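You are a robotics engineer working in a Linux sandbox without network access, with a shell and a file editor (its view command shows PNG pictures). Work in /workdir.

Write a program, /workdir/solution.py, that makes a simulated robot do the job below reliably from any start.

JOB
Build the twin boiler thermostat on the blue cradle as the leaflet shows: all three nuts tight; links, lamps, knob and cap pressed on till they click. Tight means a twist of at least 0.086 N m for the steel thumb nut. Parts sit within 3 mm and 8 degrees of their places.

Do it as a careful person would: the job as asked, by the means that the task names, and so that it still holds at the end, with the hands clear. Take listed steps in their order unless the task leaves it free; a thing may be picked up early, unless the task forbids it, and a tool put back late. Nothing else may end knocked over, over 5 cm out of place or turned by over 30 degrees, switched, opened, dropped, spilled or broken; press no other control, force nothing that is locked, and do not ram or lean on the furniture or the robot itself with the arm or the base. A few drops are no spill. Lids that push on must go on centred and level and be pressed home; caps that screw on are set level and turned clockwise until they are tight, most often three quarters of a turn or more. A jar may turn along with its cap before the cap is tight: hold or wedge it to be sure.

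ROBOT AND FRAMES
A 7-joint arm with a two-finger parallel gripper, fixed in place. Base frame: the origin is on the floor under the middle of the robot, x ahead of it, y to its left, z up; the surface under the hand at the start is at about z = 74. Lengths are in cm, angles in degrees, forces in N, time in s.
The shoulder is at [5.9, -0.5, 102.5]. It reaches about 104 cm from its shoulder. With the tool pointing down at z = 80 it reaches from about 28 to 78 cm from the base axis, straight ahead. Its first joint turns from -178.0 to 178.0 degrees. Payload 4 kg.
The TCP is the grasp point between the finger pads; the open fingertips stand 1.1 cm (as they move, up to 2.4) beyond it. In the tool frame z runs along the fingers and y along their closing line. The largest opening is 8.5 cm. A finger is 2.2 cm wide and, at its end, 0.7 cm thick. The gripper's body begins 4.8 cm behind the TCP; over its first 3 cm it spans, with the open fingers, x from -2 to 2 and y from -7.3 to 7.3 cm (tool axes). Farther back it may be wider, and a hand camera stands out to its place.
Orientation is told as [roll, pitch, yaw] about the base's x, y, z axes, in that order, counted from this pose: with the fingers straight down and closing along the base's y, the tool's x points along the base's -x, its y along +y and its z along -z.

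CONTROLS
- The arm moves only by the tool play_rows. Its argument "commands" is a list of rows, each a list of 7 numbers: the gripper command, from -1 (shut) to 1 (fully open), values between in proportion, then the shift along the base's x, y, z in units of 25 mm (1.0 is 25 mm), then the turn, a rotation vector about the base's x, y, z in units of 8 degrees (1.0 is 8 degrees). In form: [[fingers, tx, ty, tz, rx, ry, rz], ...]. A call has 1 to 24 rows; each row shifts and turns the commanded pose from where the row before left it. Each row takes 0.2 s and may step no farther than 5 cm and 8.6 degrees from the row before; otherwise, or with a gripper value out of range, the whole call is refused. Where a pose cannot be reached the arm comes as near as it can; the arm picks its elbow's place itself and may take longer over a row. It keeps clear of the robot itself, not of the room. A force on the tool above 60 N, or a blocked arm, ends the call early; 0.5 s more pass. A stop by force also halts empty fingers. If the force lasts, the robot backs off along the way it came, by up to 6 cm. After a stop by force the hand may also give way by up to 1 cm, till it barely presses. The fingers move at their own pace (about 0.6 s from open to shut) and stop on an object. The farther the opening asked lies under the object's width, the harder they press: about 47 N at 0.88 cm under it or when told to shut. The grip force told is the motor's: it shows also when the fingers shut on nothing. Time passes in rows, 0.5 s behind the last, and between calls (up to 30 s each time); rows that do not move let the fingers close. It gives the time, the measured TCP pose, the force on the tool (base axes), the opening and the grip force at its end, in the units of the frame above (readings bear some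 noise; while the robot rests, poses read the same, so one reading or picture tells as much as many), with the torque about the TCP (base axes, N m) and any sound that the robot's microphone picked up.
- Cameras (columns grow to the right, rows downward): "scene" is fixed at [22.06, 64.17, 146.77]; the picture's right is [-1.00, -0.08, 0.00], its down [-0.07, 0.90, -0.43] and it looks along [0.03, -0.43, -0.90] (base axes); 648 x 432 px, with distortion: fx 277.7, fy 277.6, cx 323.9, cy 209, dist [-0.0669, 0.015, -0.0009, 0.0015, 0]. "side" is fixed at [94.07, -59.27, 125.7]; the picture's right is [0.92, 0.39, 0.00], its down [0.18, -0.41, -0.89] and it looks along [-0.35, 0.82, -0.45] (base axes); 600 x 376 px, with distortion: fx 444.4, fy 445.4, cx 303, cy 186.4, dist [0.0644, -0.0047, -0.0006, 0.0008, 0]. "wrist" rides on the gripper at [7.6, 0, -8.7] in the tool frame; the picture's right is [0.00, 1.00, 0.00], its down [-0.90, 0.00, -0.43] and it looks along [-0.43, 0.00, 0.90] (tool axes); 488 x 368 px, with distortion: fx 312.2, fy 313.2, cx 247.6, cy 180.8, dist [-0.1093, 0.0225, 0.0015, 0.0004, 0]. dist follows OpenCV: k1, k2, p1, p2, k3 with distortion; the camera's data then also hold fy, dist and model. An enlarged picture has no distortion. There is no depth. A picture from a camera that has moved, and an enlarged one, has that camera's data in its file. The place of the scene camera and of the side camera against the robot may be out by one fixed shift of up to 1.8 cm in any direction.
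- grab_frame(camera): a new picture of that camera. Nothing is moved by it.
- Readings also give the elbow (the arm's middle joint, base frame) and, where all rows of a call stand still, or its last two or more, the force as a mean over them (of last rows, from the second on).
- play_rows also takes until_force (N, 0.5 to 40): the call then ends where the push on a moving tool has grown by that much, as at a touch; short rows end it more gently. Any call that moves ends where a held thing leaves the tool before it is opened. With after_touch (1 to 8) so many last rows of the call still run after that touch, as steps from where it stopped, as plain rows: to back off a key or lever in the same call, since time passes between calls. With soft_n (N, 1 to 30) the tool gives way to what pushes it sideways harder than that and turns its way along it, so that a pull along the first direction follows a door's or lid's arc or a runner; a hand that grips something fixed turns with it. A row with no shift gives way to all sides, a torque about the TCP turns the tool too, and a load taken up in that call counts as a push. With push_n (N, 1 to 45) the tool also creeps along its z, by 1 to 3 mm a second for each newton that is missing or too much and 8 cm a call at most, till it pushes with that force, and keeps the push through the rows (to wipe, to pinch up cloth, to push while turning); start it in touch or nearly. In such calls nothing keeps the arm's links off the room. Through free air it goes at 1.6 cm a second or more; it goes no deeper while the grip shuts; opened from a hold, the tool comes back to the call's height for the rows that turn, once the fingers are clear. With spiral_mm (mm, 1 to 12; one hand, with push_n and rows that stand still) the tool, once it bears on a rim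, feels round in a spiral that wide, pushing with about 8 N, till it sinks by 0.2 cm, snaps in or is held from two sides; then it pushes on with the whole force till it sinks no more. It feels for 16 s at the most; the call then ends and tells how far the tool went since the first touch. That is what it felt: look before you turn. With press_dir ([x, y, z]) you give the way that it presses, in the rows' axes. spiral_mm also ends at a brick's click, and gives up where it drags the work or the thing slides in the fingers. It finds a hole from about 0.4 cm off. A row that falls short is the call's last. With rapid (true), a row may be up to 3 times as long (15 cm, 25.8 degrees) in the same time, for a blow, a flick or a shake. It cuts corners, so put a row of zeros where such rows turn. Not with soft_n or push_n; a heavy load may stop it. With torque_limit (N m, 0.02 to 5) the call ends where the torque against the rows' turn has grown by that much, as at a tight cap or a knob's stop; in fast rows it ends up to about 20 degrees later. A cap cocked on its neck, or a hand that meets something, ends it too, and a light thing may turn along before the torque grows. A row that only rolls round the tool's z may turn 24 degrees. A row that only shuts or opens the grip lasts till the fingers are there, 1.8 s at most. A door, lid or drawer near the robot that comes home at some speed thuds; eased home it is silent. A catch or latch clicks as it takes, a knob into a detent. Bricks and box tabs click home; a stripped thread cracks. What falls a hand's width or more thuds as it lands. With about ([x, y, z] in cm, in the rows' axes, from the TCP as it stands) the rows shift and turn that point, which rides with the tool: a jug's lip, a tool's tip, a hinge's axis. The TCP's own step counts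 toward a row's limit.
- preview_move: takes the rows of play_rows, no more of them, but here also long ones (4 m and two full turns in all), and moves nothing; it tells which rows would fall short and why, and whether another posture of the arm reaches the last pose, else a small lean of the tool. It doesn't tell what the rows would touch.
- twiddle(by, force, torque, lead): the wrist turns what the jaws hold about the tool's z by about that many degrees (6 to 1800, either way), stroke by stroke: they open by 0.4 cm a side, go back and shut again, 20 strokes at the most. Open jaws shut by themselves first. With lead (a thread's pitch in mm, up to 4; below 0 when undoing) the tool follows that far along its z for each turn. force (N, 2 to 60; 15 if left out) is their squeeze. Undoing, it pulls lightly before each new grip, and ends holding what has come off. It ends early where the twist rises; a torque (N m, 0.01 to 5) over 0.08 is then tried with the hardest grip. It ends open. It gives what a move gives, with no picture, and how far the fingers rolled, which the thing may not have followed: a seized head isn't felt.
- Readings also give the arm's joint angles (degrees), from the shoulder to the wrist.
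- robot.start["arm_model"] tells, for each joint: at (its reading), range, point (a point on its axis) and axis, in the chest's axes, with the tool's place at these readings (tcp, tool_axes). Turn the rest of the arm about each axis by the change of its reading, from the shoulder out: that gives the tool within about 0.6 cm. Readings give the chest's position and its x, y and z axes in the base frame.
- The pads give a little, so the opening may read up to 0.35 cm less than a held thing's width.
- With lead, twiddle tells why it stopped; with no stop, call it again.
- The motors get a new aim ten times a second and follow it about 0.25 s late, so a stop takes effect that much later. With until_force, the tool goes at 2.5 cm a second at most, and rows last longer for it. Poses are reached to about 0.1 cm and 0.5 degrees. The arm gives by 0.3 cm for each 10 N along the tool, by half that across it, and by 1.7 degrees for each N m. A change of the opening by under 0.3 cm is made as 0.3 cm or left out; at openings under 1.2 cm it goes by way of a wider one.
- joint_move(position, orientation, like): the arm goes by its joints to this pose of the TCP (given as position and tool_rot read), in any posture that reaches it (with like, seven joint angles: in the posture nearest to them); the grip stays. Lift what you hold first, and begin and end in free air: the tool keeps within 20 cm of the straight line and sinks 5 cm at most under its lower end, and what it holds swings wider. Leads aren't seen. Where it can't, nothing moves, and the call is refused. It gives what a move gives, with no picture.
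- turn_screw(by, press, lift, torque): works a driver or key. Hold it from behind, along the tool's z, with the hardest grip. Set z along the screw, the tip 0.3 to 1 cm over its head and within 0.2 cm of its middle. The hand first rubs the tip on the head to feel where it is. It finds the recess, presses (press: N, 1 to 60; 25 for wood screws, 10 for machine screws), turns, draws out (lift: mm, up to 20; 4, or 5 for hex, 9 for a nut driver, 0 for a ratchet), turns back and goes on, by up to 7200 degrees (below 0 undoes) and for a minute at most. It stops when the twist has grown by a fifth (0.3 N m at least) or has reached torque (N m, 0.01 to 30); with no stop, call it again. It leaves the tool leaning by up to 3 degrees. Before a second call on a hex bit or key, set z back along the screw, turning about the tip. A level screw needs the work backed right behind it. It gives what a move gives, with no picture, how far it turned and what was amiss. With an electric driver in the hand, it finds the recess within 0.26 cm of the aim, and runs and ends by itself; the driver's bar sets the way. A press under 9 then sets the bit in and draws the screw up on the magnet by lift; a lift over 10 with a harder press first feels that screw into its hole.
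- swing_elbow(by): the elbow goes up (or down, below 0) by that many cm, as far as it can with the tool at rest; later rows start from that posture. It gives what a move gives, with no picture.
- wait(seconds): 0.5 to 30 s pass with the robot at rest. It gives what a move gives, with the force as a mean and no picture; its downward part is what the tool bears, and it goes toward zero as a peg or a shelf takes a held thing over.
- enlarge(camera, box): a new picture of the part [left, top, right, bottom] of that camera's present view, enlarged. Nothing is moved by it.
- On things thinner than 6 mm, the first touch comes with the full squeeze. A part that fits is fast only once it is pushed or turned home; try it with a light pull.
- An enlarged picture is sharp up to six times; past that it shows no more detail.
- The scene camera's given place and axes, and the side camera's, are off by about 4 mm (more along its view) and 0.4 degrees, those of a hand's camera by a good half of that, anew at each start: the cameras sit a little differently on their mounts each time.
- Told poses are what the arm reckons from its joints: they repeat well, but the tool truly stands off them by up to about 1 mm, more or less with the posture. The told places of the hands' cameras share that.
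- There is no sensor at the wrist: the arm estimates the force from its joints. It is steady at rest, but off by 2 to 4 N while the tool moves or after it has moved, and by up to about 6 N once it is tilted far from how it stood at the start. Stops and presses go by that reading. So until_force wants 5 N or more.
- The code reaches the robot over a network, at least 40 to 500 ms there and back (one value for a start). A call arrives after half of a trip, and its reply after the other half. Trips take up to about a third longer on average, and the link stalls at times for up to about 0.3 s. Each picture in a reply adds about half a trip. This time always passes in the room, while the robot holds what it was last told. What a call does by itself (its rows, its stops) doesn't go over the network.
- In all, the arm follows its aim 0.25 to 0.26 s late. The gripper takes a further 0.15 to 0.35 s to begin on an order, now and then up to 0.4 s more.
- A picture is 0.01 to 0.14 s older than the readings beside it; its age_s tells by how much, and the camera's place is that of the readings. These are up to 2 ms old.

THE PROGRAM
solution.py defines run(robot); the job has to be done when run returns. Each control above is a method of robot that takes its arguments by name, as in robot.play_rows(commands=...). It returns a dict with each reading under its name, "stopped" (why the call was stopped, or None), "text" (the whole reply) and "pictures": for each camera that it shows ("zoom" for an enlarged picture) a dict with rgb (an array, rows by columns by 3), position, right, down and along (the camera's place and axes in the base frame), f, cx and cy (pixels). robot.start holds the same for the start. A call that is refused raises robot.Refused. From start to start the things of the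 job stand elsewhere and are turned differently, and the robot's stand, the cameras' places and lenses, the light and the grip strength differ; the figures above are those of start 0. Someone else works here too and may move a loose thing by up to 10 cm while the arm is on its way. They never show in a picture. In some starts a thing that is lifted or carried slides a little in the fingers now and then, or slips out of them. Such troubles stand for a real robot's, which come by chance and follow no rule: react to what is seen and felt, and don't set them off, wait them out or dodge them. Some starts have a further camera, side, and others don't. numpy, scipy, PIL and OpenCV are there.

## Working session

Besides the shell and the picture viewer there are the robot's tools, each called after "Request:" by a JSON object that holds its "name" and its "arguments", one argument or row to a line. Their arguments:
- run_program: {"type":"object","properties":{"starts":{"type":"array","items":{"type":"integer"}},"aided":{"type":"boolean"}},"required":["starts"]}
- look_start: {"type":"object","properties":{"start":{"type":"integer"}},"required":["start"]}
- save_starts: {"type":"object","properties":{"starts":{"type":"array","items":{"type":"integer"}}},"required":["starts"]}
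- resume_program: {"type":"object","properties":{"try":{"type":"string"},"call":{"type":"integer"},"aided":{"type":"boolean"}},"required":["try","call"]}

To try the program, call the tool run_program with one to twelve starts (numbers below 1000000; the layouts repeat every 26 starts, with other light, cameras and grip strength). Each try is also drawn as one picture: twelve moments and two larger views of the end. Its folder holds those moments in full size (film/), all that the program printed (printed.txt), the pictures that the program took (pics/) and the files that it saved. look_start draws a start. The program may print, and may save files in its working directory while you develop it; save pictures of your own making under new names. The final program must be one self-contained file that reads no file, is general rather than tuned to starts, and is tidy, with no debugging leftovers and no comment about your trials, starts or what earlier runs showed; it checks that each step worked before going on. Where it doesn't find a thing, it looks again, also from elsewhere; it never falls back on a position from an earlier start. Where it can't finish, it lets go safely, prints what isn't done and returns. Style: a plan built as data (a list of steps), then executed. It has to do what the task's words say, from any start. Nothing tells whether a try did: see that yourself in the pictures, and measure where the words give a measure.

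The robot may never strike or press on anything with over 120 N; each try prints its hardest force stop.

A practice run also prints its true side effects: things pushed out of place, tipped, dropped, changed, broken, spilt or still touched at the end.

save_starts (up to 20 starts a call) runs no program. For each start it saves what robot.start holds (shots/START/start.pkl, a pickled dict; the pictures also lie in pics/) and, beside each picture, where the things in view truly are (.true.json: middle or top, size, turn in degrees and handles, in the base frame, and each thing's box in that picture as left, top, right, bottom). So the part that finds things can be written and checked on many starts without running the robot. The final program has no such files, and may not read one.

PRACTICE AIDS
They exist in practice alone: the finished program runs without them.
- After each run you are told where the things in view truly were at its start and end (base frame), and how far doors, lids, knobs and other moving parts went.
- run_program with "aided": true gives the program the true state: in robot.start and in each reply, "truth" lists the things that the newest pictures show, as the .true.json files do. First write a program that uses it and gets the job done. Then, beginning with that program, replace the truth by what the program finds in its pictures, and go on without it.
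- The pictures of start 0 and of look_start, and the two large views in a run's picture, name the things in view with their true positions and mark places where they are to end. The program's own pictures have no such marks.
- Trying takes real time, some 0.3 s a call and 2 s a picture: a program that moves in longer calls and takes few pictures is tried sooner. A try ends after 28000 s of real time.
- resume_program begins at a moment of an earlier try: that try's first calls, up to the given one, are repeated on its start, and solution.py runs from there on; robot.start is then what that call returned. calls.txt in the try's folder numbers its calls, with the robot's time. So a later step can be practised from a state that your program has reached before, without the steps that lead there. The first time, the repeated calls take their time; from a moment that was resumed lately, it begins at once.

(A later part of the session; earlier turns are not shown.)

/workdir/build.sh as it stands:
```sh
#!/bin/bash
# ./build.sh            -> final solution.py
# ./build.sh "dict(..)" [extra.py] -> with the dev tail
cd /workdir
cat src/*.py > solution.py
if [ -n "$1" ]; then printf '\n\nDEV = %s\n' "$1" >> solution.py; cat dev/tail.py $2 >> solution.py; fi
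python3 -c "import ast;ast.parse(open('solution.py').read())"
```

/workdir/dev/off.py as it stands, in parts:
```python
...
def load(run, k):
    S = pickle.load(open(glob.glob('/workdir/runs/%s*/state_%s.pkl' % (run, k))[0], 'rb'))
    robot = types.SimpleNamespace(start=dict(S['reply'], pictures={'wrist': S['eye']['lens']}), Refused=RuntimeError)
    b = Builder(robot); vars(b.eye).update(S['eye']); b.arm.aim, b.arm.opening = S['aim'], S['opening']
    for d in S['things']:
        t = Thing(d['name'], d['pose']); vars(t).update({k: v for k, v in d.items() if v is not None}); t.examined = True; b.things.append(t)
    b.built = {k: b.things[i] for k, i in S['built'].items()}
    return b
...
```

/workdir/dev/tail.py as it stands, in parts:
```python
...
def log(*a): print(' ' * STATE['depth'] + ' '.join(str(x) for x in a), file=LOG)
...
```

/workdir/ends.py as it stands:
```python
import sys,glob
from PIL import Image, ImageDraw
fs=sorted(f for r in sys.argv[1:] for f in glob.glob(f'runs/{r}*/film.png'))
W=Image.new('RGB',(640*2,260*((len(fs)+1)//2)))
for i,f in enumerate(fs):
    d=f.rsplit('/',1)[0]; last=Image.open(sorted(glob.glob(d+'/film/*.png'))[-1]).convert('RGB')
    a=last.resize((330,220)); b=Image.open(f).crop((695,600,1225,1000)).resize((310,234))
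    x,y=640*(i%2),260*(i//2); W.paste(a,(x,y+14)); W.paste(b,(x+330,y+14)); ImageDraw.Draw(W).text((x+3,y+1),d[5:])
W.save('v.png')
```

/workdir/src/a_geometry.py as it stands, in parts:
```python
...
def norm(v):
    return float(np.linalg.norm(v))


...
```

```bash
cd /workdir && cat > dev/presses.py <<'E'
import sys,glob,re
for f in sorted(g for r in sys.argv[1:] for g in glob.glob(f'runs/{r}*/log.txt')):
    out=[];mode=None;cur=None
    for l in open(f):
        s=l.strip()
        if s.startswith('> do '): label=s[5:].split(' (')[0]; mode=None
        if s.startswith('> put') and any(k in label for k in('link','lamp','knob','cap')): mode='put'; cur=dict(label=label,put=None,press=None,z=99,F=0); out.append(cur)
        if s.startswith('> press'):
            if mode!='put': cur=dict(label=label+'*',put=None,press=None,z=99,F=0); out.append(cur)
            mode='press'
        m=re.match(r'#\d+ \w+ \d+ .*?t\d+ \[([^\]]*)\] e .* F \[([^\]]*)\]',s)
        if m and mode:
            z=float(m[1].split(',')[2]);F=float(m[2].split(',')[2])
            if 'snap' in s or 'click' in s: cur[mode]=F
            if mode=='press' and F>cur['F']: cur['F'],cur['z']=F,z
    print(f.split('/')[1],' | '.join('%s %s/%s z%.2f F%.0f'%(c['label'].replace(' lamp','').replace('reset ','').replace(' link',''),c['put'],c['press'],c['z'],c['F']) for c in out))
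E
python3 dev/presses.py 062; python3 ends.py 062
```

```text
062_start63 left None/35.0 z86.80 F35 | right 27.5/None z86.79 F52 | clamp bar None/None z99.00 F0 | green 12.9/None z90.55 F51 | red 28.3/None z90.55 F52 | knob 18.1/None z91.21 F54 | cap 19.2/None z91.10 F53
062_start64 left 27.4/None z86.82 F52 | right 23.5/None z86.81 F51 | clamp bar None/None z99.00 F0 | green 17.7/None z90.59 F53 | red 16.1/None z90.57 F51 | knob 18.4/None z91.27 F51 | cap 18.0/None z91.11 F52
062_start65 left 37.9/None z86.85 F54 | right 31.9/None z86.87 F52 | clamp bar None/None z99.00 F0 | green 15.5/None z90.60 F54 | red 20.1/None z90.60 F52 | knob 30.3/None z91.27 F52 | cap 27.4/None z91.15 F51
062_start66 left 21.4/None z86.73 F52 | right 22.7/None z86.73 F52 | clamp bar None/None z99.00 F0 | green 16.1/None z90.45 F53 | red 24.6/None z90.46 F53 | knob 35.6/None z91.15 F53 | cap 27.8/None z91.01 F52
```

View /workdir/v.png

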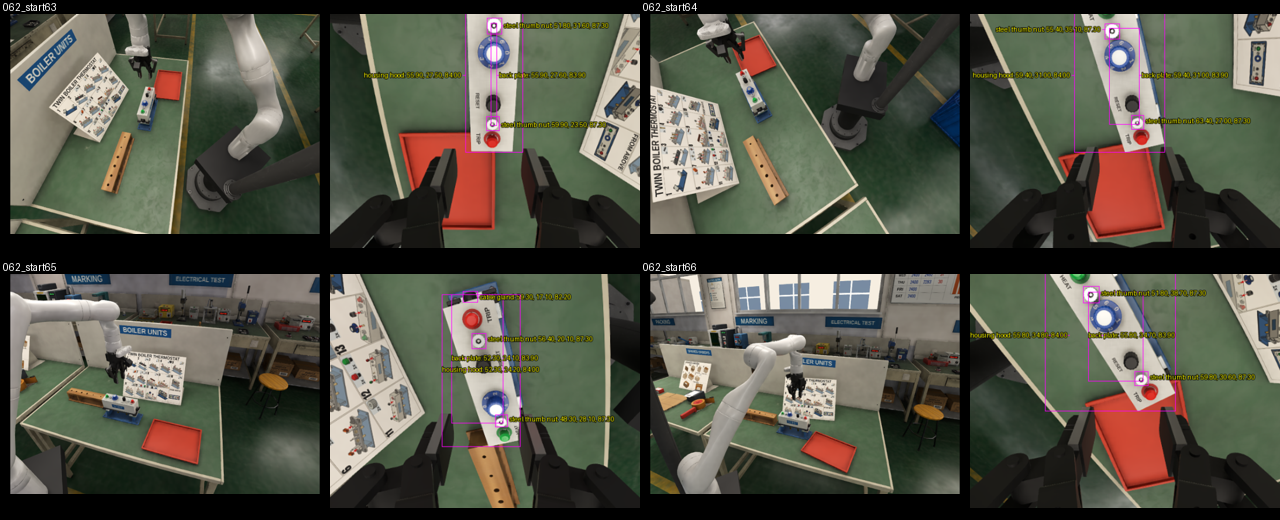

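```bash
cd /workdir && ./build.sh && cp solution.py dev/solution_063.py; grep -c DEV solution.py
```

```text
0
```

Request:
{"name": "run_program", "arguments": {
  "starts": [67,68,69,70]
}}

```text
start 67: the program ran to its end; ended at 1410 s after 786 calls; force stops 0; side effects: none; picture: runs/063_start67/film.png
truly, at the start (base frame, cm): back plate middle [14.1, 49.8, 77.7], turned 124.0 degrees; brass immersion sleeve middle [45.8, 50.7, 77.0], turned -111.0 degrees; brass immersion sleeve middle [29.3, 76.7, 75.1], turned -65.0 degrees; control thermostat middle [26.4, 47.5, 76.1], turned 41.0 degrees; safety limiter middle [27.1, 63.5, 75.7], turned -67.0 degrees; clamp bar middle [27.5, 53.1, 74.4], turned -35.0 degrees; terminal block middle [59.5, 20.1, 75.7], turned -46.0 degrees; cable gland middle [66.9, 12.4, 75.4], turned -46.0 degrees; terminal block middle [62.9, 16.5, 75.7], turned -46.0 degrees; cable gland middle [70.7, 8.4, 75.4], turned -46.0 degrees; housing hood middle [60.8, 35.4, 76.8], turned -56.0 degrees; link plug middle [54.8, 15.6, 75.1], turned -46.0 degrees; link plug middle [58.2, 12.0, 75.1], turned -46.0 degrees; steel thumb nut middle [52.4, 11.2, 74.9], turned -46.0 degrees; steel thumb nut middle [56.2, 7.3, 74.9], turned -46.0 degrees; steel thumb nut middle [60.1, 3.3, 74.9], turned -46.0 degrees
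truly, at the end (base frame, cm): back plate middle [45.2, 38.2, 83.9], turned 135.0 degrees; brass immersion sleeve middle [43.2, 40.3, 79.0], turned -105.0 degrees; control thermostat middle [26.4, 47.5, 76.1], turned 41.0 degrees; safety limiter middle [27.1, 63.5, 75.7], turned -67.0 degrees; clamp bar middle [27.5, 53.1, 74.4], turned -35.0 degrees; terminal block middle [59.5, 20.1, 75.7], turned -46.0 degrees; cable gland middle [66.9, 12.4, 75.4], turned -46.0 degrees; terminal block middle [62.9, 16.5, 75.7], turned -46.0 degrees; cable gland middle [70.7, 8.4, 75.4], turned -46.0 degrees; housing hood middle [60.8, 35.4, 76.8], turned -56.0 degrees; link plug middle [54.8, 15.6, 75.1], turned -46.0 degrees; link plug middle [58.2, 12.0, 75.1], turned -46.0 degrees; steel thumb nut middle [52.4, 11.2, 74.9], turned -46.0 degrees; steel thumb nut middle [56.2, 7.3, 74.9], turned -46.0 degrees; steel thumb nut middle [60.1, 3.3, 74.9], turned -46.0 degrees; setting knob middle [63.6, 7.4, 75.3], turned -46.0 degrees
left sleeve: the sleeve slipped out of the fingers
left sleeve: the sleeve slipped out of the fingers
left sleeve: the sleeve is not where it was
right sleeve: the sleeve cannot be taken where it lies
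right sleeve: the sleeve is not where it was
the green lamp is not where it was
right sleeve: the arm did not arrive (out of reach)
right sleeve: no way is found to take the sleeve
right sleeve: the sleeve cannot be taken where it lies
right sleeve: the sleeve is not where it was
right sleeve: the sleeve is not where it was
right sleeve: the sleeve is not to be seen
the green lamp is not where it was
right sleeve: no way is found to take the sleeve
right sleeve: the sleeve is not where it was
right sleeve: the sleeve is not to be seen
the green lamp is not where it was
right sleeve: the sleeve is not to be seen
Not done: right sleeve, left gland, right gland, left terminal block, right terminal block, left link, right link, control thermostat, safety limiter, clamp bar, middle nut, hood, left nut, right nut, green lamp, red lamp, knob, reset cap

start 68: the program ran to its end; ended at 1554 s after 691 calls; force stops 0; side effects: none; picture: runs/063_start68/film.png
truly, at the start (base frame, cm): back plate middle [36.8, 33.9, 77.7], turned -69.0 degrees; brass immersion sleeve middle [45.3, 51.4, 77.0], turned -23.0 degrees; brass immersion sleeve middle [51.0, 26.8, 77.0], turned 49.0 degrees; control thermostat middle [31.2, 74.3, 75.7], turned 38.0 degrees; safety limiter middle [26.6, 49.2, 76.1], turned -159.0 degrees; clamp bar middle [27.0, 64.9, 74.4], turned -157.0 degrees; terminal block middle [70.4, 14.9, 75.7], turned -47.0 degrees; cable gland middle [77.7, 7.0, 75.4], turned -47.0 degrees; terminal block middle [73.8, 11.2, 75.7], turned -47.0 degrees; cable gland middle [81.4, 2.9, 75.4], turned -47.0 degrees; housing hood middle [91.8, 22.5, 76.8], turned 169.0 degrees; link plug middle [65.6, 10.4, 75.1], turned -47.0 degrees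; link plug middle [69.0, 6.8, 75.1], turned -47.0 degrees; steel thumb nut middle [63.2, 6.2, 74.9], turned -47.0 degrees; steel thumb nut middle [66.9, 2.1, 74.9], turned -47.0 degrees; steel thumb nut middle [70.6, -1.9, 74.9], turned -47.0 degrees
truly, at the end (base frame, cm): back plate middle [59.4, 31.1, 83.9], turned -45.0 degrees; brass immersion sleeve middle [61.5, 29.0, 79.0], turned 14.0 degrees; brass immersion sleeve middle [57.4, 33.2, 79.0], turned 135.0 degrees; control thermostat middle [57.4, 33.2, 82.6], turned 135.0 degrees; safety limiter middle [61.5, 29.1, 82.5], turned -45.0 degrees; clamp bar middle [59.4, 31.1, 85.1], turned 135.0 degrees; terminal block middle [54.1, 36.4, 82.5], turned 135.0 degrees; cable gland middle [52.4, 38.1, 82.2], turned 135.0 degrees; terminal block middle [64.7, 25.8, 82.5], turned 135.0 degrees; cable gland middle [66.4, 24.0, 82.2], turned -45.0 degrees; housing hood middle [59.4, 31.2, 84.0], turned -45.0 degrees; link plug middle [54.1, 36.4, 83.8], turned -46.0 degrees; link plug middle [64.7, 25.8, 83.8], turned -45.0 degrees; steel thumb nut middle [59.4, 31.1, 86.0], turned -78.0 degrees; steel thumb nut middle [55.4, 35.1, 87.3], turned -53.0 degrees; steel thumb nut middle [63.4, 27.0, 87.3], turned -111.0 degrees
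reset cap: the cap does not go into its place

start 69: the program ran to its end; ended at 1719 s after 726 calls; force stops 0; side effects: none; picture: runs/063_start69/film.png
truly, at the start (base frame, cm): back plate middle [35.3, 35.8, 77.7], turned 144.0 degrees; brass immersion sleeve middle [19.4, 38.6, 77.0], turned 142.0 degrees; brass immersion sleeve middle [7.1, 62.9, 77.0], turned -165.0 degrees; control thermostat middle [45.5, 35.9, 76.9], turned 103.0 degrees; safety limiter middle [33.6, 51.3, 75.7], turned 63.0 degrees; clamp bar middle [36.0, 70.7, 74.4], turned -16.0 degrees; terminal block middle [59.2, 22.4, 75.7], turned -54.0 degrees; cable gland middle [65.5, 13.7, 75.4], turned -54.0 degrees; terminal block middle [62.1, 18.3, 75.7], turned -54.0 degrees; cable gland middle [68.7, 9.2, 75.4], turned -54.0 degrees; housing hood middle [81.3, 28.3, 76.8], turned -90.0 degrees; link plug middle [54.0, 18.6, 75.1], turned -54.0 degrees; link plug middle [56.9, 14.5, 75.1], turned -54.0 degrees; steel thumb nut middle [51.0, 14.6, 74.9], turned -54.0 degrees; steel thumb nut middle [54.2, 10.1, 74.9], turned -54.0 degrees; steel thumb nut middle [57.4, 5.7, 74.9], turned -54.0 degrees
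truly, at the end (base frame, cm): back plate middle [45.2, 38.2, 83.9], turned 135.0 degrees; brass immersion sleeve middle [43.2, 40.3, 79.0], turned -166.0 degrees; brass immersion sleeve middle [47.3, 36.2, 79.0], turned -105.0 degrees; control thermostat middle [43.2, 40.3, 82.6], turned -45.0 degrees; safety limiter middle [47.3, 36.2, 82.5], turned -45.0 degrees; clamp bar middle [45.3, 38.3, 85.1], turned -45.0 degrees; terminal block middle [39.9, 43.5, 82.5], turned -45.0 degrees; cable gland middle [38.2, 45.2, 82.2], turned 135.0 degrees; terminal block middle [50.5, 32.9, 82.5], turned -45.0 degrees; cable gland middle [52.2, 31.2, 82.2], turned -45.0 degrees; housing hood middle [45.2, 38.3, 84.0], turned -45.0 degrees; link plug middle [39.9, 43.5, 83.8], turned -45.0 degrees; link plug middle [50.5, 32.9, 83.8], turned -46.0 degrees; steel thumb nut middle [45.2, 38.2, 86.0], turned 24.0 degrees; steel thumb nut middle [41.2, 42.2, 87.3], turned -100.0 degrees; steel thumb nut middle [49.3, 34.1, 87.3], turned -116.0 degrees

start 70: the program ran to its end; ended at 1554 s after 732 calls; force stops 0; side effects: none; picture: runs/063_start70/film.png
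truly, at the start (base frame, cm): back plate middle [18.9, 33.2, 77.7], turned -45.0 degrees; brass immersion sleeve middle [27.1, 60.7, 77.0], turned -67.0 degrees; brass immersion sleeve middle [34.0, 38.3, 77.0], turned -98.0 degrees; control thermostat middle [18.0, 54.9, 75.7], turned -60.0 degrees; safety limiter middle [45.9, 17.3, 76.1], turned -11.0 degrees; clamp bar middle [19.9, 61.8, 74.4], turned -122.0 degrees; terminal block middle [65.2, 10.0, 75.7], turned -49.0 degrees; cable gland middle [72.2, 1.9, 75.4], turned -49.0 degrees; terminal block middle [68.5, 6.2, 75.7], turned -49.0 degrees; cable gland middle [75.8, -2.2, 75.4], turned -49.0 degrees; housing hood middle [64.9, 27.0, 76.8], turned -37.0 degrees; link plug middle [60.3, 5.8, 75.1], turned -49.0 degrees; link plug middle [63.5, 2.0, 75.1], turned -49.0 degrees; steel thumb nut middle [57.7, 1.6, 74.9], turned -49.0 degrees; steel thumb nut middle [61.3, -2.6, 74.9], turned -49.0 degrees; steel thumb nut middle [64.9, -6.8, 74.9], turned -49.0 degrees
truly, at the end (base frame, cm): back plate middle [48.8, 27.6, 83.9], turned -45.0 degrees; brass immersion sleeve middle [50.9, 25.6, 79.0], turned 15.0 degrees; brass immersion sleeve middle [46.8, 29.8, 79.0], turned -45.0 degrees; control thermostat middle [46.9, 29.8, 82.6], turned 135.0 degrees; safety limiter middle [51.0, 25.6, 82.5], turned 135.0 degrees; clamp bar middle [48.8, 27.7, 85.1], turned -45.0 degrees; terminal block middle [43.5, 33.0, 82.5], turned 135.0 degrees; cable gland middle [41.8, 34.7, 82.2], turned 135.0 degrees; terminal block middle [54.1, 22.4, 82.5], turned -45.0 degrees; cable gland middle [55.8, 20.7, 82.2], turned -45.0 degrees; housing hood middle [48.8, 27.7, 84.0], turned -45.0 degrees; link plug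 middle [43.5, 33.0, 83.8], turned -45.0 degrees; link plug middle [54.1, 22.4, 83.8], turned -45.0 degrees; steel thumb nut middle [48.8, 27.6, 86.0], turned -129.0 degrees; steel thumb nut middle [44.8, 31.6, 87.3], turned 23.0 degrees; steel thumb nut middle [52.9, 23.6, 87.3], turned -55.0 degrees
back plate: the plate slipped out of the fingers
left nut: the nut slipped out of the fingers
```

```bash
cd /workdir && python3 - <<'E'
import glob,json,os,numpy as np
R='runs/063_start67'
calls=[l.split() for l in open(R+'/calls.txt')]
en=[c for c in calls if c[3]=='enlarge']
fs=sorted(glob.glob(R+'/pics/*_zoom.json'))
prev=None; out=[]
for c,f in zip(en,fs):
    d=json.load(open(f)); p=np.array(d['position']); a=np.array(d['along'])
    if prev is not None and np.linalg.norm(p-prev)<0.05: out[-1]+='+'
    else:
        t=p+a*(76-p[2])/a[2]
        out.append('S' if abs(p[2]-118)<0.6 else '#%s/%s(%.0f,%.0f|%.0f)'%(c[0],os.path.basename(f)[:3],t[0],t[1],p[2]))
    prev=p
print(' '.join(out).replace('S++ ','S'))
E
```

```text
SSSSSSS#33/038(14,50|90) #39/046(38,28|97) #41/048(55,45|96) #43/051(46,38|93) #49/058(45,38|91) #52/061(47,37|96) #54/064(45,49|96) #62/074(44,49|112)++ #66/078(44,49|100) #68/081(44,49|96) #70/084(46,50|91) #77/092(11,63|87) #84/100(11,63|86) #92/110(10,60|112)++ #96/114(6,60|100) #98/117(6,61|96) #100/119(29,75|100) #102/121(29,75|96) #104/124(34,81|94) #113/134(29,75|101) #115/136(29,75|112)++ SSSSSSS#150/174(-9,59|100) #152/176(-11,66|94) #154/179(8,62|85) #161/187(6,66|90) #168/194(12,64|96) #174/201(46,38|99)+ #183/211(45,38|98) #186/214(-16,62|93) #189/217(-10,59|99) #191/220(-11,66|94) #193/222(-11,58|98) #195/224(-6,56|97) #197/227(-8,57|93) #200/230(-6,56|99) #202/232(-5,55|112)++ SSSSSSS#236/268(5,80|100) #238/270(9,83|96) #241/273(48,1|100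) #243/275(48,1|112)++ SSSSSSS#276/310(36,74|99) #278/312(35,72|97) SSSSSSS#314/350(-10,60|100) #316/352(-9,67|94) #318/355(-16,64|93) #321/358(-12,63|100) #323/360(-8,67|95) #325/362(-11,68|93) #328/365(-8,66|99) #330/367(-10,66|94) #332/370(-9,71|93) #335/373(-8,66|100) #337/375(-11,64|98) #346/385(-4,56|100) #348/387(-4,52|100) #350/389(-9,58|90) #353/393(-9,58|112)++ SSSSSSS#387/428(14,89|99) #389/430(18,92|96) #391/432(14,94|94) #394/435(14,89|100) #396/437(18,93|96) #398/439(15,94|93) #401/442(14,89|99) #403/444(14,89|95) #405/447(14,89|99) #407/449(18,93|96) #409/451(13,94|93) #412/454(14,89|99) #414/456(18,93|96) #416/458(15,94|93) #419/461(14,89|99) #421/463(14,89|95) #423/465(13,96|93) #426/469(14,89|99) #428/471(19,93|96) #436/479(12,75|100) #438/481(12,75|112)++ SSSSSSS#473/517(-10,60|100) #475/520(-9,67|94) #484/529(-1,53|100) #486/531(-1,50|97) #488/533(-6,57|88) #491/537(-5,54|101) #493/539(-5,54|112)++ SSSSSSSSSSSSSS#554/601(48,1|100) #556/603(48,1|112)++ SSSSSSS#590/638(-10,60|100) #592/640(-8,66|99) #594/642(-14,65|93) #597/645(-12,63|100) #599/647(-8,67|95) #606/655(-10,63|100) #608/657(-7,68|96) #610/659(-14,65|92) #613/662(-13,62|100) #615/664(-10,60|96) #617/666(-11,60|93) #622/671(-9,59|112)++ SSSSSSS#656/706(-7,67|100) #658/708(-3,73|95) #660/710(-6,75|93) #663/713(-3,72|100) #665/715(1,76|96) #667/718(-0,80|93) #670/721(1,76|99) #672/723(5,80|96) #674/725(5,84|93) #677/728(5,80|99) #679/730(9,83|96) #681/732(8,88|93) #684/735(9,84|100) #686/737(9,84|112)++ SSSSSS+ S SSSSSSSS#748/800(1,76|100) #750/802(5,80|96) #753/805(48,1|100) #755/807(48,1|112)++ SSSS S+ SSS++
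```

View /workdir/runs/063_start67/film.png

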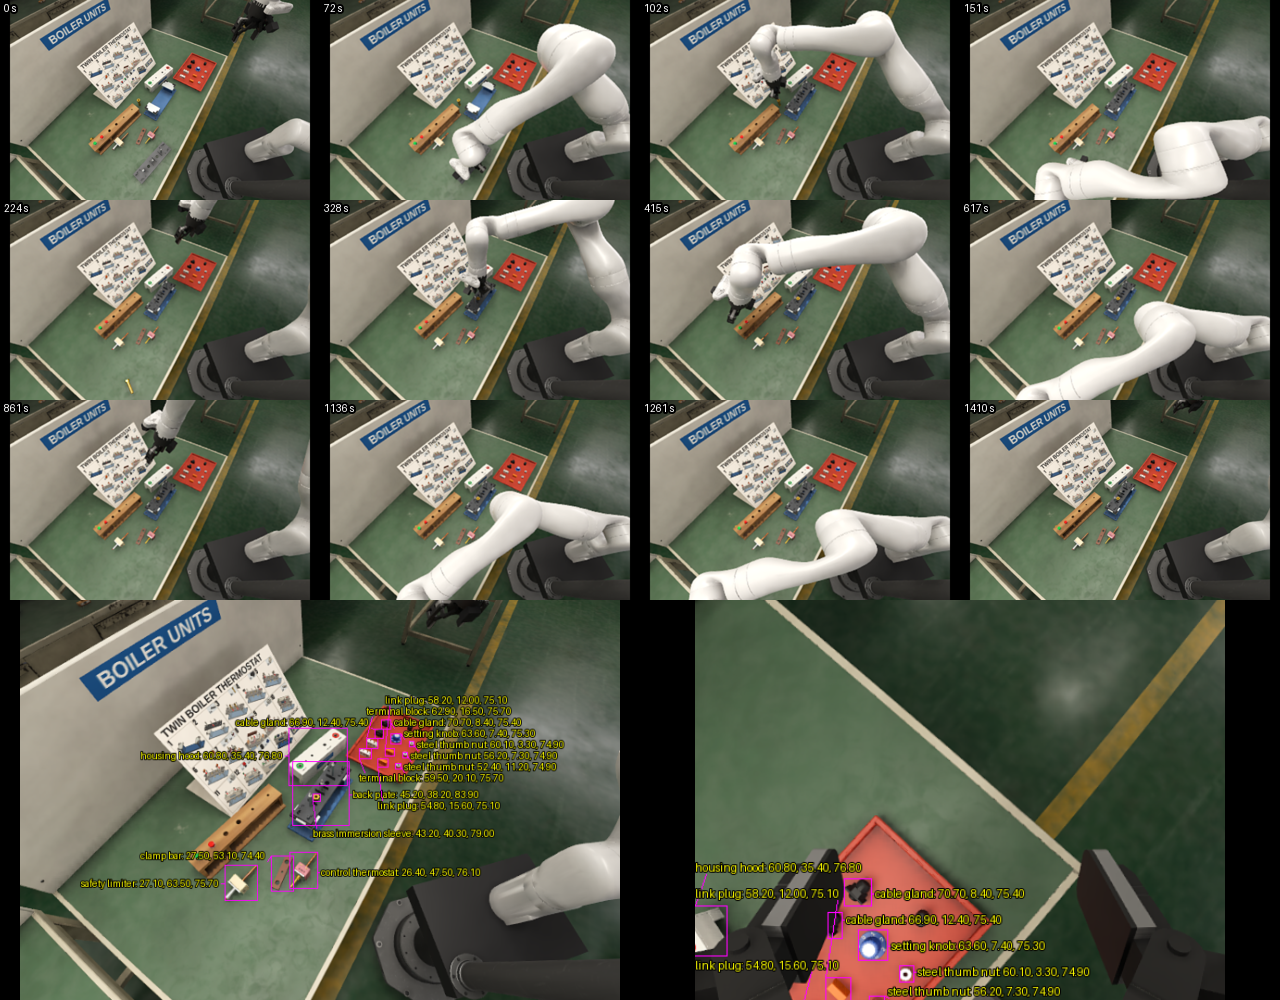

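```bash
cd /workdir; cat runs/063_start67/printed.txt | head -80; ls runs/063_start67; ls runs/063_start67/pics | wc -l; sed -n 1,140p runs/063_start67/calls.txt | cut -c1-170
```

```text
left sleeve: the sleeve slipped out of the fingers
left sleeve: the sleeve slipped out of the fingers
left sleeve: the sleeve is not where it was
right sleeve: the sleeve cannot be taken where it lies
right sleeve: the sleeve is not where it was
the green lamp is not where it was
right sleeve: the arm did not arrive (out of reach)
right sleeve: no way is found to take the sleeve
right sleeve: the sleeve cannot be taken where it lies
right sleeve: the sleeve is not where it was
right sleeve: the sleeve is not where it was
right sleeve: the sleeve is not to be seen
the green lamp is not where it was
right sleeve: no way is found to take the sleeve
right sleeve: the sleeve is not where it was
right sleeve: the sleeve is not to be seen
the green lamp is not where it was
right sleeve: the sleeve is not to be seen
Not done: right sleeve, left gland, right gland, left terminal block, right terminal block, left link, right link, control thermostat, safety limiter, clamp bar, middle nut, hood, left nut, right nut, green lamp, red lamp, knob, reset cap
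calls.txt
film
film.png
pics
printed.txt
solution.py
878
1 3.5 s joint_move
2 9.3 s play_rows
3 10.7 s play_rows
4 10.7 s enlarge
5 10.8 s enlarge
6 11.0 s enlarge
7 14.0 s play_rows
8 14.1 s enlarge
9 14.2 s enlarge
10 14.3 s enlarge
11 17.4 s play_rows
12 17.5 s enlarge
13 17.6 s enlarge
14 17.7 s enlarge
15 20.1 s play_rows
16 20.2 s enlarge
17 20.3 s enlarge
18 20.5 s enlarge
19 23.7 s play_rows
20 23.8 s enlarge
21 23.9 s enlarge
22 24.0 s enlarge
23 27.4 s play_rows
24 27.5 s enlarge
25 27.6 s enlarge
26 27.8 s enlarge
27 31.0 s play_rows
28 31.1 s enlarge
29 31.2 s enlarge
30 31.3 s enlarge
31 65.6 s play_rows
32 68.8 s play_rows
33 68.8 s enlarge
34 69.8 s play_rows
35 71.6 s play_rows
36 73.0 s play_rows
37 74.4 s play_rows
38 78.1 s play_rows
39 78.2 s enlarge
40 81.1 s play_rows
41 81.2 s enlarge
42 83.6 s play_rows
43 83.7 s enlarge
44 84.6 s play_rows
45 85.6 s play_rows
46 87.4 s play_rows
47 91.4 s play_rows
48 92.9 s play_rows
49 92.9 s enlarge
50 94.5 s play_rows
51 95.9 s play_rows
52 96.0 s enlarge
53 101.9 s play_rows
54 102.0 s enlarge
55 103.0 s play_rows
56 104.6 s play_rows
57 106.0 s play_rows
58 107.4 s play_rows
59 108.8 s play_rows
60 111.0 s play_rows
61 113.2 s play_rows
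62 113.3 s enlarge
63 113.5 s enlarge
64 113.6 s enlarge
65 116.5 s play_rows
66 116.5 s enlarge
67 119.6 s play_rows
68 119.7 s enlarge
69 129.1 s play_rows
70 129.1 s enlarge
71 130.1 s play_rows
72 131.9 s play_rows
73 133.3 s play_rows
74 134.7 s play_rows
75 142.4 s play_rows
76 146.4 s play_rows
77 146.5 s enlarge
78 147.4 s play_rows
79 148.4 s play_rows
80 150.6 s play_rows
81 151.8 s play_rows
82 153.2 s play_rows
83 157.7 s play_rows
84 157.7 s enlarge
85 158.8 s play_rows
86 160.4 s play_rows
87 162.0 s play_rows
88 163.4 s play_rows
89 168.7 s play_rows
90 172.5 s play_rows
91 174.3 s play_rows
92 174.4 s enlarge
93 174.5 s enlarge
94 174.6 s enlarge
95 177.3 s play_rows
96 177.4 s enlarge
97 180.3 s play_rows
98 180.4 s enlarge
99 184.7 s play_rows
100 184.8 s enlarge
101 187.7 s play_rows
102 187.8 s enlarge
103 195.8 s play_rows
104 195.9 s enlarge
105 197.7 s play_rows
106 199.1 s play_rows
107 201.7 s play_rows
108 202.7 s play_rows
109 207.7 s play_rows
110 209.2 s play_rows
111 212.2 s play_rows
112 214.0 s play_rows
113 214.1 s enlarge
114 216.2 s play_rows
115 216.3 s enlarge
116 216.5 s enlarge
117 216.6 s enlarge
118 224.2 s play_rows
119 226.6 s play_rows
120 226.7 s enlarge
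121 226.8 s enlarge
122 226.9 s enlarge
123 230.1 s play_rows
124 230.2 s enlarge
125 230.3 s enlarge
126 230.4 s enlarge
127 233.4 s play_rows
128 233.5 s enlarge
129 233.7 s enlarge
130 233.8 s enlarge
131 236.2 s play_rows
132 236.3 s enlarge
133 236.4 s enlarge
134 236.5 s enlarge
135 240.0 s play_rows
136 240.0 s enlarge
137 240.2 s enlarge
138 240.3 s enlarge
139 243.5 s play_rows
140 243.6 s enlarge
```

```bash
cd /workdir; ls runs/063_start67/pics | head -150 | tr '\n' ' '; cat mont.py; cat dev/sv.py; cat dev/c57.py; cat dev/x57.py
```

```text
000_scene.json 000_scene.png 000_side.json 000_side.png 000_wrist.json 000_wrist.png 005_zoom.json 005_zoom.png 006_zoom.json 006_zoom.png 007_zoom.json 007_zoom.png 009_zoom.json 009_zoom.png 010_zoom.json 010_zoom.png 011_zoom.json 011_zoom.png 014_zoom.json 014_zoom.png 015_zoom.json 015_zoom.png 016_zoom.json 016_zoom.png 019_zoom.json 019_zoom.png 020_zoom.json 020_zoom.png 021_zoom.json 021_zoom.png 023_zoom.json 023_zoom.png 024_zoom.json 024_zoom.png 025_zoom.json 025_zoom.png 028_zoom.json 028_zoom.png 029_zoom.json 029_zoom.png 030_zoom.json 030_zoom.png 032_zoom.json 032_zoom.png 033_zoom.json 033_zoom.png 034_zoom.json 034_zoom.png 038_zoom.json 038_zoom.png 046_zoom.json 046_zoom.png 048_zoom.json 048_zoom.png 051_zoom.json 051_zoom.png 058_zoom.json 058_zoom.png 061_zoom.json 061_zoom.png 064_zoom.json 064_zoom.png 074_zoom.json 074_zoom.png 075_zoom.json 075_zoom.png 076_zoom.json 076_zoom.png 078_zoom.json 078_zoom.png 081_zoom.json 081_zoom.png 084_zoom.json 084_zoom.png 092_zoom.json 092_zoom.png 100_zoom.json 100_zoom.png 110_zoom.json 110_zoom.png 111_zoom.json 111_zoom.png 112_zoom.json 112_zoom.png 114_zoom.json 114_zoom.png 117_zoom.json 117_zoom.png 119_zoom.json 119_zoom.png 121_zoom.json 121_zoom.png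 124_zoom.json 124_zoom.png 134_zoom.json 134_zoom.png 136_zoom.json 136_zoom.png 137_zoom.json 137_zoom.png 138_zoom.json 138_zoom.png 142_zoom.json 142_zoom.png 143_zoom.json 143_zoom.png 144_zoom.json 144_zoom.png 146_zoom.json 146_zoom.png 147_zoom.json 147_zoom.png 148_zoom.json 148_zoom.png 150_zoom.json 150_zoom.png 151_zoom.json 151_zoom.png 152_zoom.json 152_zoom.png 155_zoom.json 155_zoom.png 156_zoom.json 156_zoom.png 157_zoom.json 157_zoom.png 159_zoom.json 159_zoom.png 160_zoom.json 160_zoom.png 161_zoom.json 161_zoom.png 163_zoom.json 163_zoom.png 164_zoom.json 164_zoom.png 165_zoom.json 165_zoom.png 167_zoom.json 167_zoom.png 168_zoom.json 168_zoom.png 169_zoom.json 169_zoom.png 174_zoom.json 174_zoom.png 176_zoom.json 176_zoom.png 179_zoom.json 179_zoom.png import sys,glob
from dev_common import *
cols=int(sys.argv[1]); fs=[]
for g in sys.argv[2:]: fs+=sorted(glob.glob(g))
ims=[]
for f in fs:
    im=cv2.imread(f); cv2.putText(im,f.split('/')[-1][:-4],(3,14),0,.5,(0,255,255),1); ims.append(im)
montage(ims,cols)
"""Offline: the first survey of a run, from its pics folder."""
from dev.lib import *
import types
def pic(f):
    d=json.load(open(f[:-4]+'.json')); d['rgb']=cv2.imread(f)[...,::-1].copy(); return d
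MOUNT=None
def builder(run):
    run=glob.glob(f'/workdir/runs/{run}')[0]; w=pic(run+'/pics/000_wrist.png'); n=int(run.split('start')[-1])
    S=pickle.load(open('/workdir/shots/2/start.pkl','rb')); mount=inv(tool_pose(S))@camera_pose(S['pictures']['wrist'])
    st=glob.glob(run+'/state_*.pkl')
    if st: mount=pickle.load(open(st[0],'rb'))['eye']['mount']
    b=Builder(types.SimpleNamespace(start=S,Refused=RuntimeError)); b.eye.mount=mount; b.eye.lens=w
    Z=[pic(f) for f in sorted(glob.glob(run+'/pics/*_zoom.png'))]
    return b,[(p,camera_pose(p)@inv(mount),8.5) for p in Z]
def first(run):
    b,shots=builder(run); shots=shots[:21]; b.eye.calibrate(shots[::3]); return b,[b.eye.develop(s) for s in shots]
from dev.sv import *
import time, os
b,shots=builder('051_start57'); b.eye.calibrate(shots[:21:3])
if not os.path.exists('/workdir/dev/c57.pkl'):
    sights=[b.eye.develop(s) for s in shots[:21]]
    b.things=[find_bench(sights[::3])]; b.take_stock(sights,True)
    pickle.dump([(t.name,t.pose) for t in b.things],open('/workdir/dev/c57.pkl','wb'))
def reset():
    b.things=[Thing(n,T) for n,T in pickle.load(open('/workdir/dev/c57.pkl','rb')) if n!='plate']; b.mirages=[]
names=[os.path.basename(f)[:3] for f in sorted(glob.glob('/workdir/runs/051_start57/pics/*_zoom.png'))]
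for label,sel in (('round',shots[names.index('048'):][:3]),('survey',shots[names.index('053'):][:21])):
    reset(); before=list(b.things); t0=time.time()
    b.take_stock([b.eye.develop(s) for s in sel])
    print(label,'dropped',[t.name for t in before if t not in b.things],'added',[(t.name,t.middle.round(1),t.pose[2,:3].round(2)) for t in b.things if t not in before],round(time.time()-t0))
pickle.dump(dict(error=b.eye.error,cast=b.eye.cast),open('/workdir/dev/c57e.pkl','wb'))
_init2 = Builder.__init__
def init2(self, robot):
    _init2(self, robot)
    vars(self.eye).update(pickle.load(open('/workdir/dev/c57e.pkl', 'rb')))
    self.things = [Thing(n, T) for n, T in pickle.load(open('/workdir/dev/c57.pkl', 'rb')) if n != 'plate']
    for t in self.things: t.examined = t.pose[2, 2] > 0.9
    self.mishap = self.arm.tool[:3, 3]
Builder.__init__ = init2
```

```bash
cd /workdir; cat src/g_senses.py
```

```text
# ---------------------------------------------------------------------------------------------
# Keeping track of the bench
# ---------------------------------------------------------------------------------------------
SURVEY = [(8, 55, -10), (42, 55, -10), (76, 55, -10), (80, 72, 5), (55, 72, 5), (28, 72, 5), (2, 72, 5)]
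TILES = [(0, 0, 1, 1), (0, 0.03, 0.575, 0.6), (0.425, 0.03, 1, 0.6)]
Hold = namedtuple("Hold", "thing grip width")


def main_body(group):
    """Of things that are built together, the one that shows best."""
    return next((t for name in ("hood", "plate") for t in group if t.name == name), group[0])


class Lookout:
    """Knows where the things are, moves the hand clear of them, and looks for those that are lost."""

    def __init__(self, robot):
        self.arm = Arm(robot)
        self.eye = Eye(self.arm)
        self.things, self.hold, self.mishap, self.mirages, self.drags = [], None, None, [], []
        self.overview = self.eye.viewpoint(BENCH_SIDE, 60, TABLE + 44, 0)

    def others(self, *things):
        return bodies(self.things, things + (self.hold[:1] if self.hold else ()))

    def loose(self, name=None):
        return [t for t in self.things if t.kind.pinches and not t.built_in and name in (None, t.name)]

    def lose(self, thing, near):
        self.things.remove(thing)
        self.hold, self.mishap = None, near

    def check_hold(self):
        if self.hold and self.arm.width < self.hold.width - 0.42:
            thing = self.hold.thing
            self.lose(thing, self.arm.tool[:3, 3])
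            raise Trouble(f"the {thing.name} slipped out of the fingers")

    def movers(self, *openings):
        """The shapes that go with the tool, and their poses on it; an empty hand counts at each of the openings."""
        if self.hold:
            return [(hand_shape(round(self.arm.width, 1)), np.eye(4)), (self.hold.thing.shape, inv(self.hold.grip))]
        return [(hand_shape(opening), np.eye(4)) for opening in {round(opening, 1) for opening in openings}]

    def room_at(self, T):
        return clearance(self.movers(self.arm.opening), self.others(), T)

    def travel(self, goal):
        arm = self.arm
        if distance(arm.aim, goal) < 0.3 and norm(turn_between(arm.aim, goal)) < 1:
            return
        if self.room_at(goal) < 0:
            raise Trouble("there is no room for the hand")
        movers = self.movers(arm.opening, arm.width)
        stopped = arm.follow(route(arm.aim, goal, movers, self.others(), laden=bool(self.hold)))
        self.check_hold()
        if stopped or distance(arm.tool, goal) > 1 or norm(turn_between(arm.tool, goal)) > 3:
            arm.follow([raised(arm.aim, TABLE + 28)])
            arm.unwind(self.overview)
            self.check_hold()
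            raise Trouble(f"the arm did not arrive ({stopped or 'out of reach'})")

    def straighten(self):
        """Unwinds the arm if it needs it, where it is or else over the middle of the bench."""
        for T in (raised(self.arm.aim, TABLE + 28), self.overview):
            if self.arm.wound_up:
                self.travel(T)
                self.arm.unwind(self.arm.tool)
                self.check_hold()

    def look_down(self, point, height, slant=0):
        """Takes the camera that far above a point, to see it at that slant, as nearly as reach and room allow."""
        (x, y, _), screens, views = point - SHOULDER, self.others(*self.loose()), []
        for far, lean in itertools.product(height + np.array([0, 4, 8, 14, 22]), range(-30, 40, 5)):
            radius = np.hypot(x, y) - 2 - far * np.tan(np.radians(lean))
            tool = self.eye.viewpoint(heading([x, y]), radius, point[2] + far, lean)
            hidden = any(shape.hides(T, point[None] + Z / 2, (tool @ self.eye.mount)[:3, 3])[0] for shape, T in screens)
            views.append((((abs(lean) - slant) / 15) ** 2 + min(2 * strain(tool), 9) + far / 5 + 3 * hidden, tool))
        views = (raised(tool, 0) for _, tool in sorted(views, key=lambda view: view[0]))
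        self.travel(next((T for T in views if room(hand_shape(OPEN), T, self.others(), 2) > 1.5), self.overview))
        self.arm.grip(OPEN)

    def survey(self, aside=0):
        """Looks over the whole bench, from viewpoints that far aside of the usual ones, and takes stock."""
        shots = []
        for bearing, radius, lean in SURVEY:
            self.travel(self.eye.viewpoint(bearing + aside, radius, TABLE + 44, lean))
            self.arm.grip(OPEN)
            shots += [self.eye.shoot(box) for box in TILES]
        first = not self.things
        if first:
            self.eye.calibrate(shots[::len(TILES)])
        sights = [self.eye.develop(shot) for shot in shots]
        self.things = self.things or [find_bench(sights[::len(TILES)])]
        self.take_stock(sights, first)

    def look_round(self):
        """Takes stock near the place of the last mishap."""
        self.look_down(np.r_[self.mishap[:2], TABLE], 38)
        self.mishap = None
        self.take_stock([self.eye.develop(self.eye.shoot(box)) for box in TILES])

    def take_stock(self, sights, first=False):
        """Drops the things that aren't where they were, unless something has fallen on them, and adds the missing."""
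        doubted = [thing for thing in self.loose() if self.is_gone(thing, sights)]
        if doubted:
            self.add_missing(sights, [True], FAIR)
        self.things = [thing for thing in self.things if not (thing in doubted and self.is_gone(thing, sights))]
        self.add_missing(sights, [False] * first + [True], FOUND)

    def is_gone(self, thing, sights):
        views = best_views(thing.shape, thing.pose, sights)
        fit = fit_pose(thing.shape, thing.pose, views, Leeway([0.15] * 3 + [0.5] * 3), self.others(thing))
        return fit.shown > 0.6 and fit.quality < FAIR

    def add_missing(self, sights, ways, least):
        """Adds the missing things that show with that quality, seeking them as fallen or not, in turn."""
        for sight in sights:
            sight.unexplained[:] = sight.open
            strike_off(sight, self.things)
        for fallen, (name, kind) in itertools.product(ways, KINDS.items()):
            for _ in range(kind.count - sum(t.name == name for t in self.things)):
                fits, mirages = find(name, sights, self.things, fallen), [m for m in self.mirages if m.name == name]
                matches = [Thing(name, fit.pose) for fit in fits if fit.quality > least]
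                matches = [t for t in matches if not any(norm(m.middle - t.middle) < 2 for m in mirages)]
                if not matches:
                    break
                thing = matches[0]
                self.place_model(thing, thing.pose, next((t.pose for t in self.things if t.name == "tray"), thing.pose))
                thing.examined, thing.tumbled = not fallen and thing.pose[2, 2] > 0.9, fallen
                self.things.append(thing)
                for sight in sights:
                    strike_off(sight, [thing])

    def place_model(self, thing, T, model):
        """Takes over a measured pose, laid level if it nearly is, and turned like the model."""
        level = levelled(thing.name, T, [t for t in self.things if t is not thing])
        thing.pose = like(thing.name, T if level is None else level, model)
        return level is not None

    def relocate(self, thing):
        """Measures a loose thing anew from where the hand is, and tells if it is there."""
        sight, others = self.eye.look_at(thing.shape, thing.pose, margin=1.5), self.others(thing)
        lean = 1.0 if levelled(thing.name, thing.pose, self.things) is not None else 4.0
        fit = find_either_way(thing.name, thing.pose, [sight], Leeway([0.35, 0.35, 0.2, lean, lean, 5]), others)
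        if fit.support < (0.4 if fit.quality > 0.45 else 0.7):
            return False
        if self.place_model(thing, fit.pose, thing.pose):
            flat = fit_pose(thing.shape, thing.pose, [sight], Leeway([0.3, 0.3, 0.03, 0.02, 0.02, 3]), others)
            thing.pose = like(thing.name, flat.pose, thing.pose)
        return True

    def examine(self, thing):
        """Looks at a loose thing from above and at a slant, to tell which way it lies."""
        self.look_down(thing.middle, 24 + 0.5 * thing.shape.radius)
        sights, rest = [self.eye.look_at(thing.shape, thing.pose, margin=3)], [t for t in self.things if t is not thing]
        strike_off(sights[0], rest)
        matches = find(thing.name, sights, rest, True, thing.middle)
        if not matches or matches[0].quality < FOUND:
            self.mirages.append(thing)
            self.lose(thing, thing.middle)
            raise Trouble(f"the {thing.name} is not where it was")
        matches = [fit for fit in matches if fit.quality > 0.8 * matches[0].quality]
        guesses = np.array([like(thing.name, fit.pose, thing.pose) for fit in matches])
        guesses = guesses[spaced(guesses[:, :3].reshape(len(guesses), -1), 0.4, 6)]
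        self.look_down(apply(guesses[0], thing.shape.middle), 20 + 0.5 * thing.shape.radius, slant=25)
        sights.append(self.eye.look_at(thing.shape, guesses[0], margin=2))
        strike_off(sights[1], rest)
        leeway = Leeway([0.3, 0.3, 0.6, 6, 6, 6 if thing.kind.fold or guesses[0][2, 2] < 0.9 else 0.01])
        fits = [find_either_way(thing.name, T, sights, leeway, self.others(thing)) for T in [*guesses, thing.pose]]

        def credit(fit):
            """Counts for the edges that a pose explains and for what the fingers have felt, but against sinking in."""
            edges = sum(outline(thing.shape, fit.pose, sight, count=2000).weight.sum() for sight in sights)
            habit = 1 + (0.04 if thing.refusals else 0.01) * fit.pose[:3, 2] @ thing.pose[:3, 2]
            sunk = 1 + 0.3 * max(TABLE - 0.3 - lowest(thing.shape, fit.pose), 0)
            return fit.quality * standing_out(Thing(thing.name, fit.pose), sights) * edges ** 0.2 * habit / sunk

        self.place_model(thing, max(fits, key=credit).pose, thing.pose)
        thing.examined = thing.tumbled = True

    def confirm(self, thing):
        """Tells if a thing that was seen from afar is still believed in after a close look."""
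        try:
            self.examine(thing)
        except Trouble as trouble:
            print(trouble)
        return thing in self.things

    def measure_hold(self):
        """Measures how the thing lies in the fingers: as it was taken, slid along them, or swung round."""
        thing, grip, width = self.hold
        tool, others = self.arm.tool, self.others()
        T, axes = tool @ inv(grip), tool[:3, :3]
        sideways = 0.03 + 0.4 * max(abs(tool[2, 0]), abs((thing.pose @ grip)[2, 0]))
        sight, slide = self.eye.look_at(thing.shape, T, margin=1.5), Leeway([sideways, 0.05, 0.5, 1, 8, 2], axes)
        fit = fit_pose(thing.shape, T, [sight], Leeway([0.05, 0.05, 0.07, 0.5, 1, 1], axes), others)
        for swings in ([0], range(-60, 61, 20)):
            for swung in (spun(T, a * axes[:, 1], apply(tool, (fingertip(width) - 0.5) * Z)) for a in swings):
                slid = find_pose(thing.shape, swung, [sight], slide, others)
                fit = slid if slid.support > fit.support + 0.08 else fit
            if fit.support > 0.5:
                break
        self.hold = Hold(thing, inv(fit.pose) @ tool, width)

    def measure_holder(self, holder, lookouts, least, riders=()):
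        """Measures what a thing is to go on, from postures like that at the seat; tells if it showed that well."""
        group = [t for t in self.things if t.built_in] if holder.built_in else [holder]
        main = main_body(group)
        stages = [(main, [*group, *riders], [0.2, 0.2, 0.02, 0.05, 0.05, 0.5]),
                  (holder, [holder], [0.05, 0.05, 0.02, 0.2, 0.2, 1])]
        stages, views = stages[:1 + (holder is not main)], []
        for tool in lookouts:
            self.travel(tool)
            views.append([self.eye.look_at(body.shape, body.pose, self.hold) for body, _, _ in stages])
        for (body, moving, leeway), sights in zip(stages, zip(*views)):
            measure = find_pose if body is main else fit_pose
            fit = measure(body.shape, body.pose, sights, Leeway(leeway), self.others(body))
            if fit.support < least or fit.shown < 0.07:
                return body is not main
            change = fit.pose @ inv(body.pose)
            for thing in moving:
                thing.pose = change @ thing.pose
        return True

    def inspect(self, thing, rise=0.0, proud=0.3):
        """Checks that a thing, which may stand up to the rise above its place, is there and no higher than proud."""
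        leeway = Leeway([0.08, 0.08, 0.04 + rise / 2, 1, 1, 2])
        for look in range(3):
            if look == 2:
                self.look_down(thing.middle, 18 + thing.shape.radius, slant=25)
            if look:
                self.measure_holder(main_body([t for t in self.things if t.built_in]), [self.arm.aim], 0.54, [thing])
            sight = self.eye.look_at(thing.shape, thing.pose)
            fit = find_either_way(thing.name, moved(thing.pose, rise / 2 * Z), [sight], leeway, self.others(thing))
            off = apply(fit.pose, thing.shape.middle) - thing.middle
            square = angle(fit.pose[:3, 2], Z) < 6 and fit.pose[:3, 0] @ thing.pose[:3, 0] > 0
            if fit.support > 0.45 and norm(off[:2]) < 0.28 and off[2] < proud and square:
                return
        thing.examined = self.relocate(thing)
        if not thing.examined:
            self.lose(thing, thing.middle)
        raise Trouble(f"the {thing.name} does not sit in its place")
```

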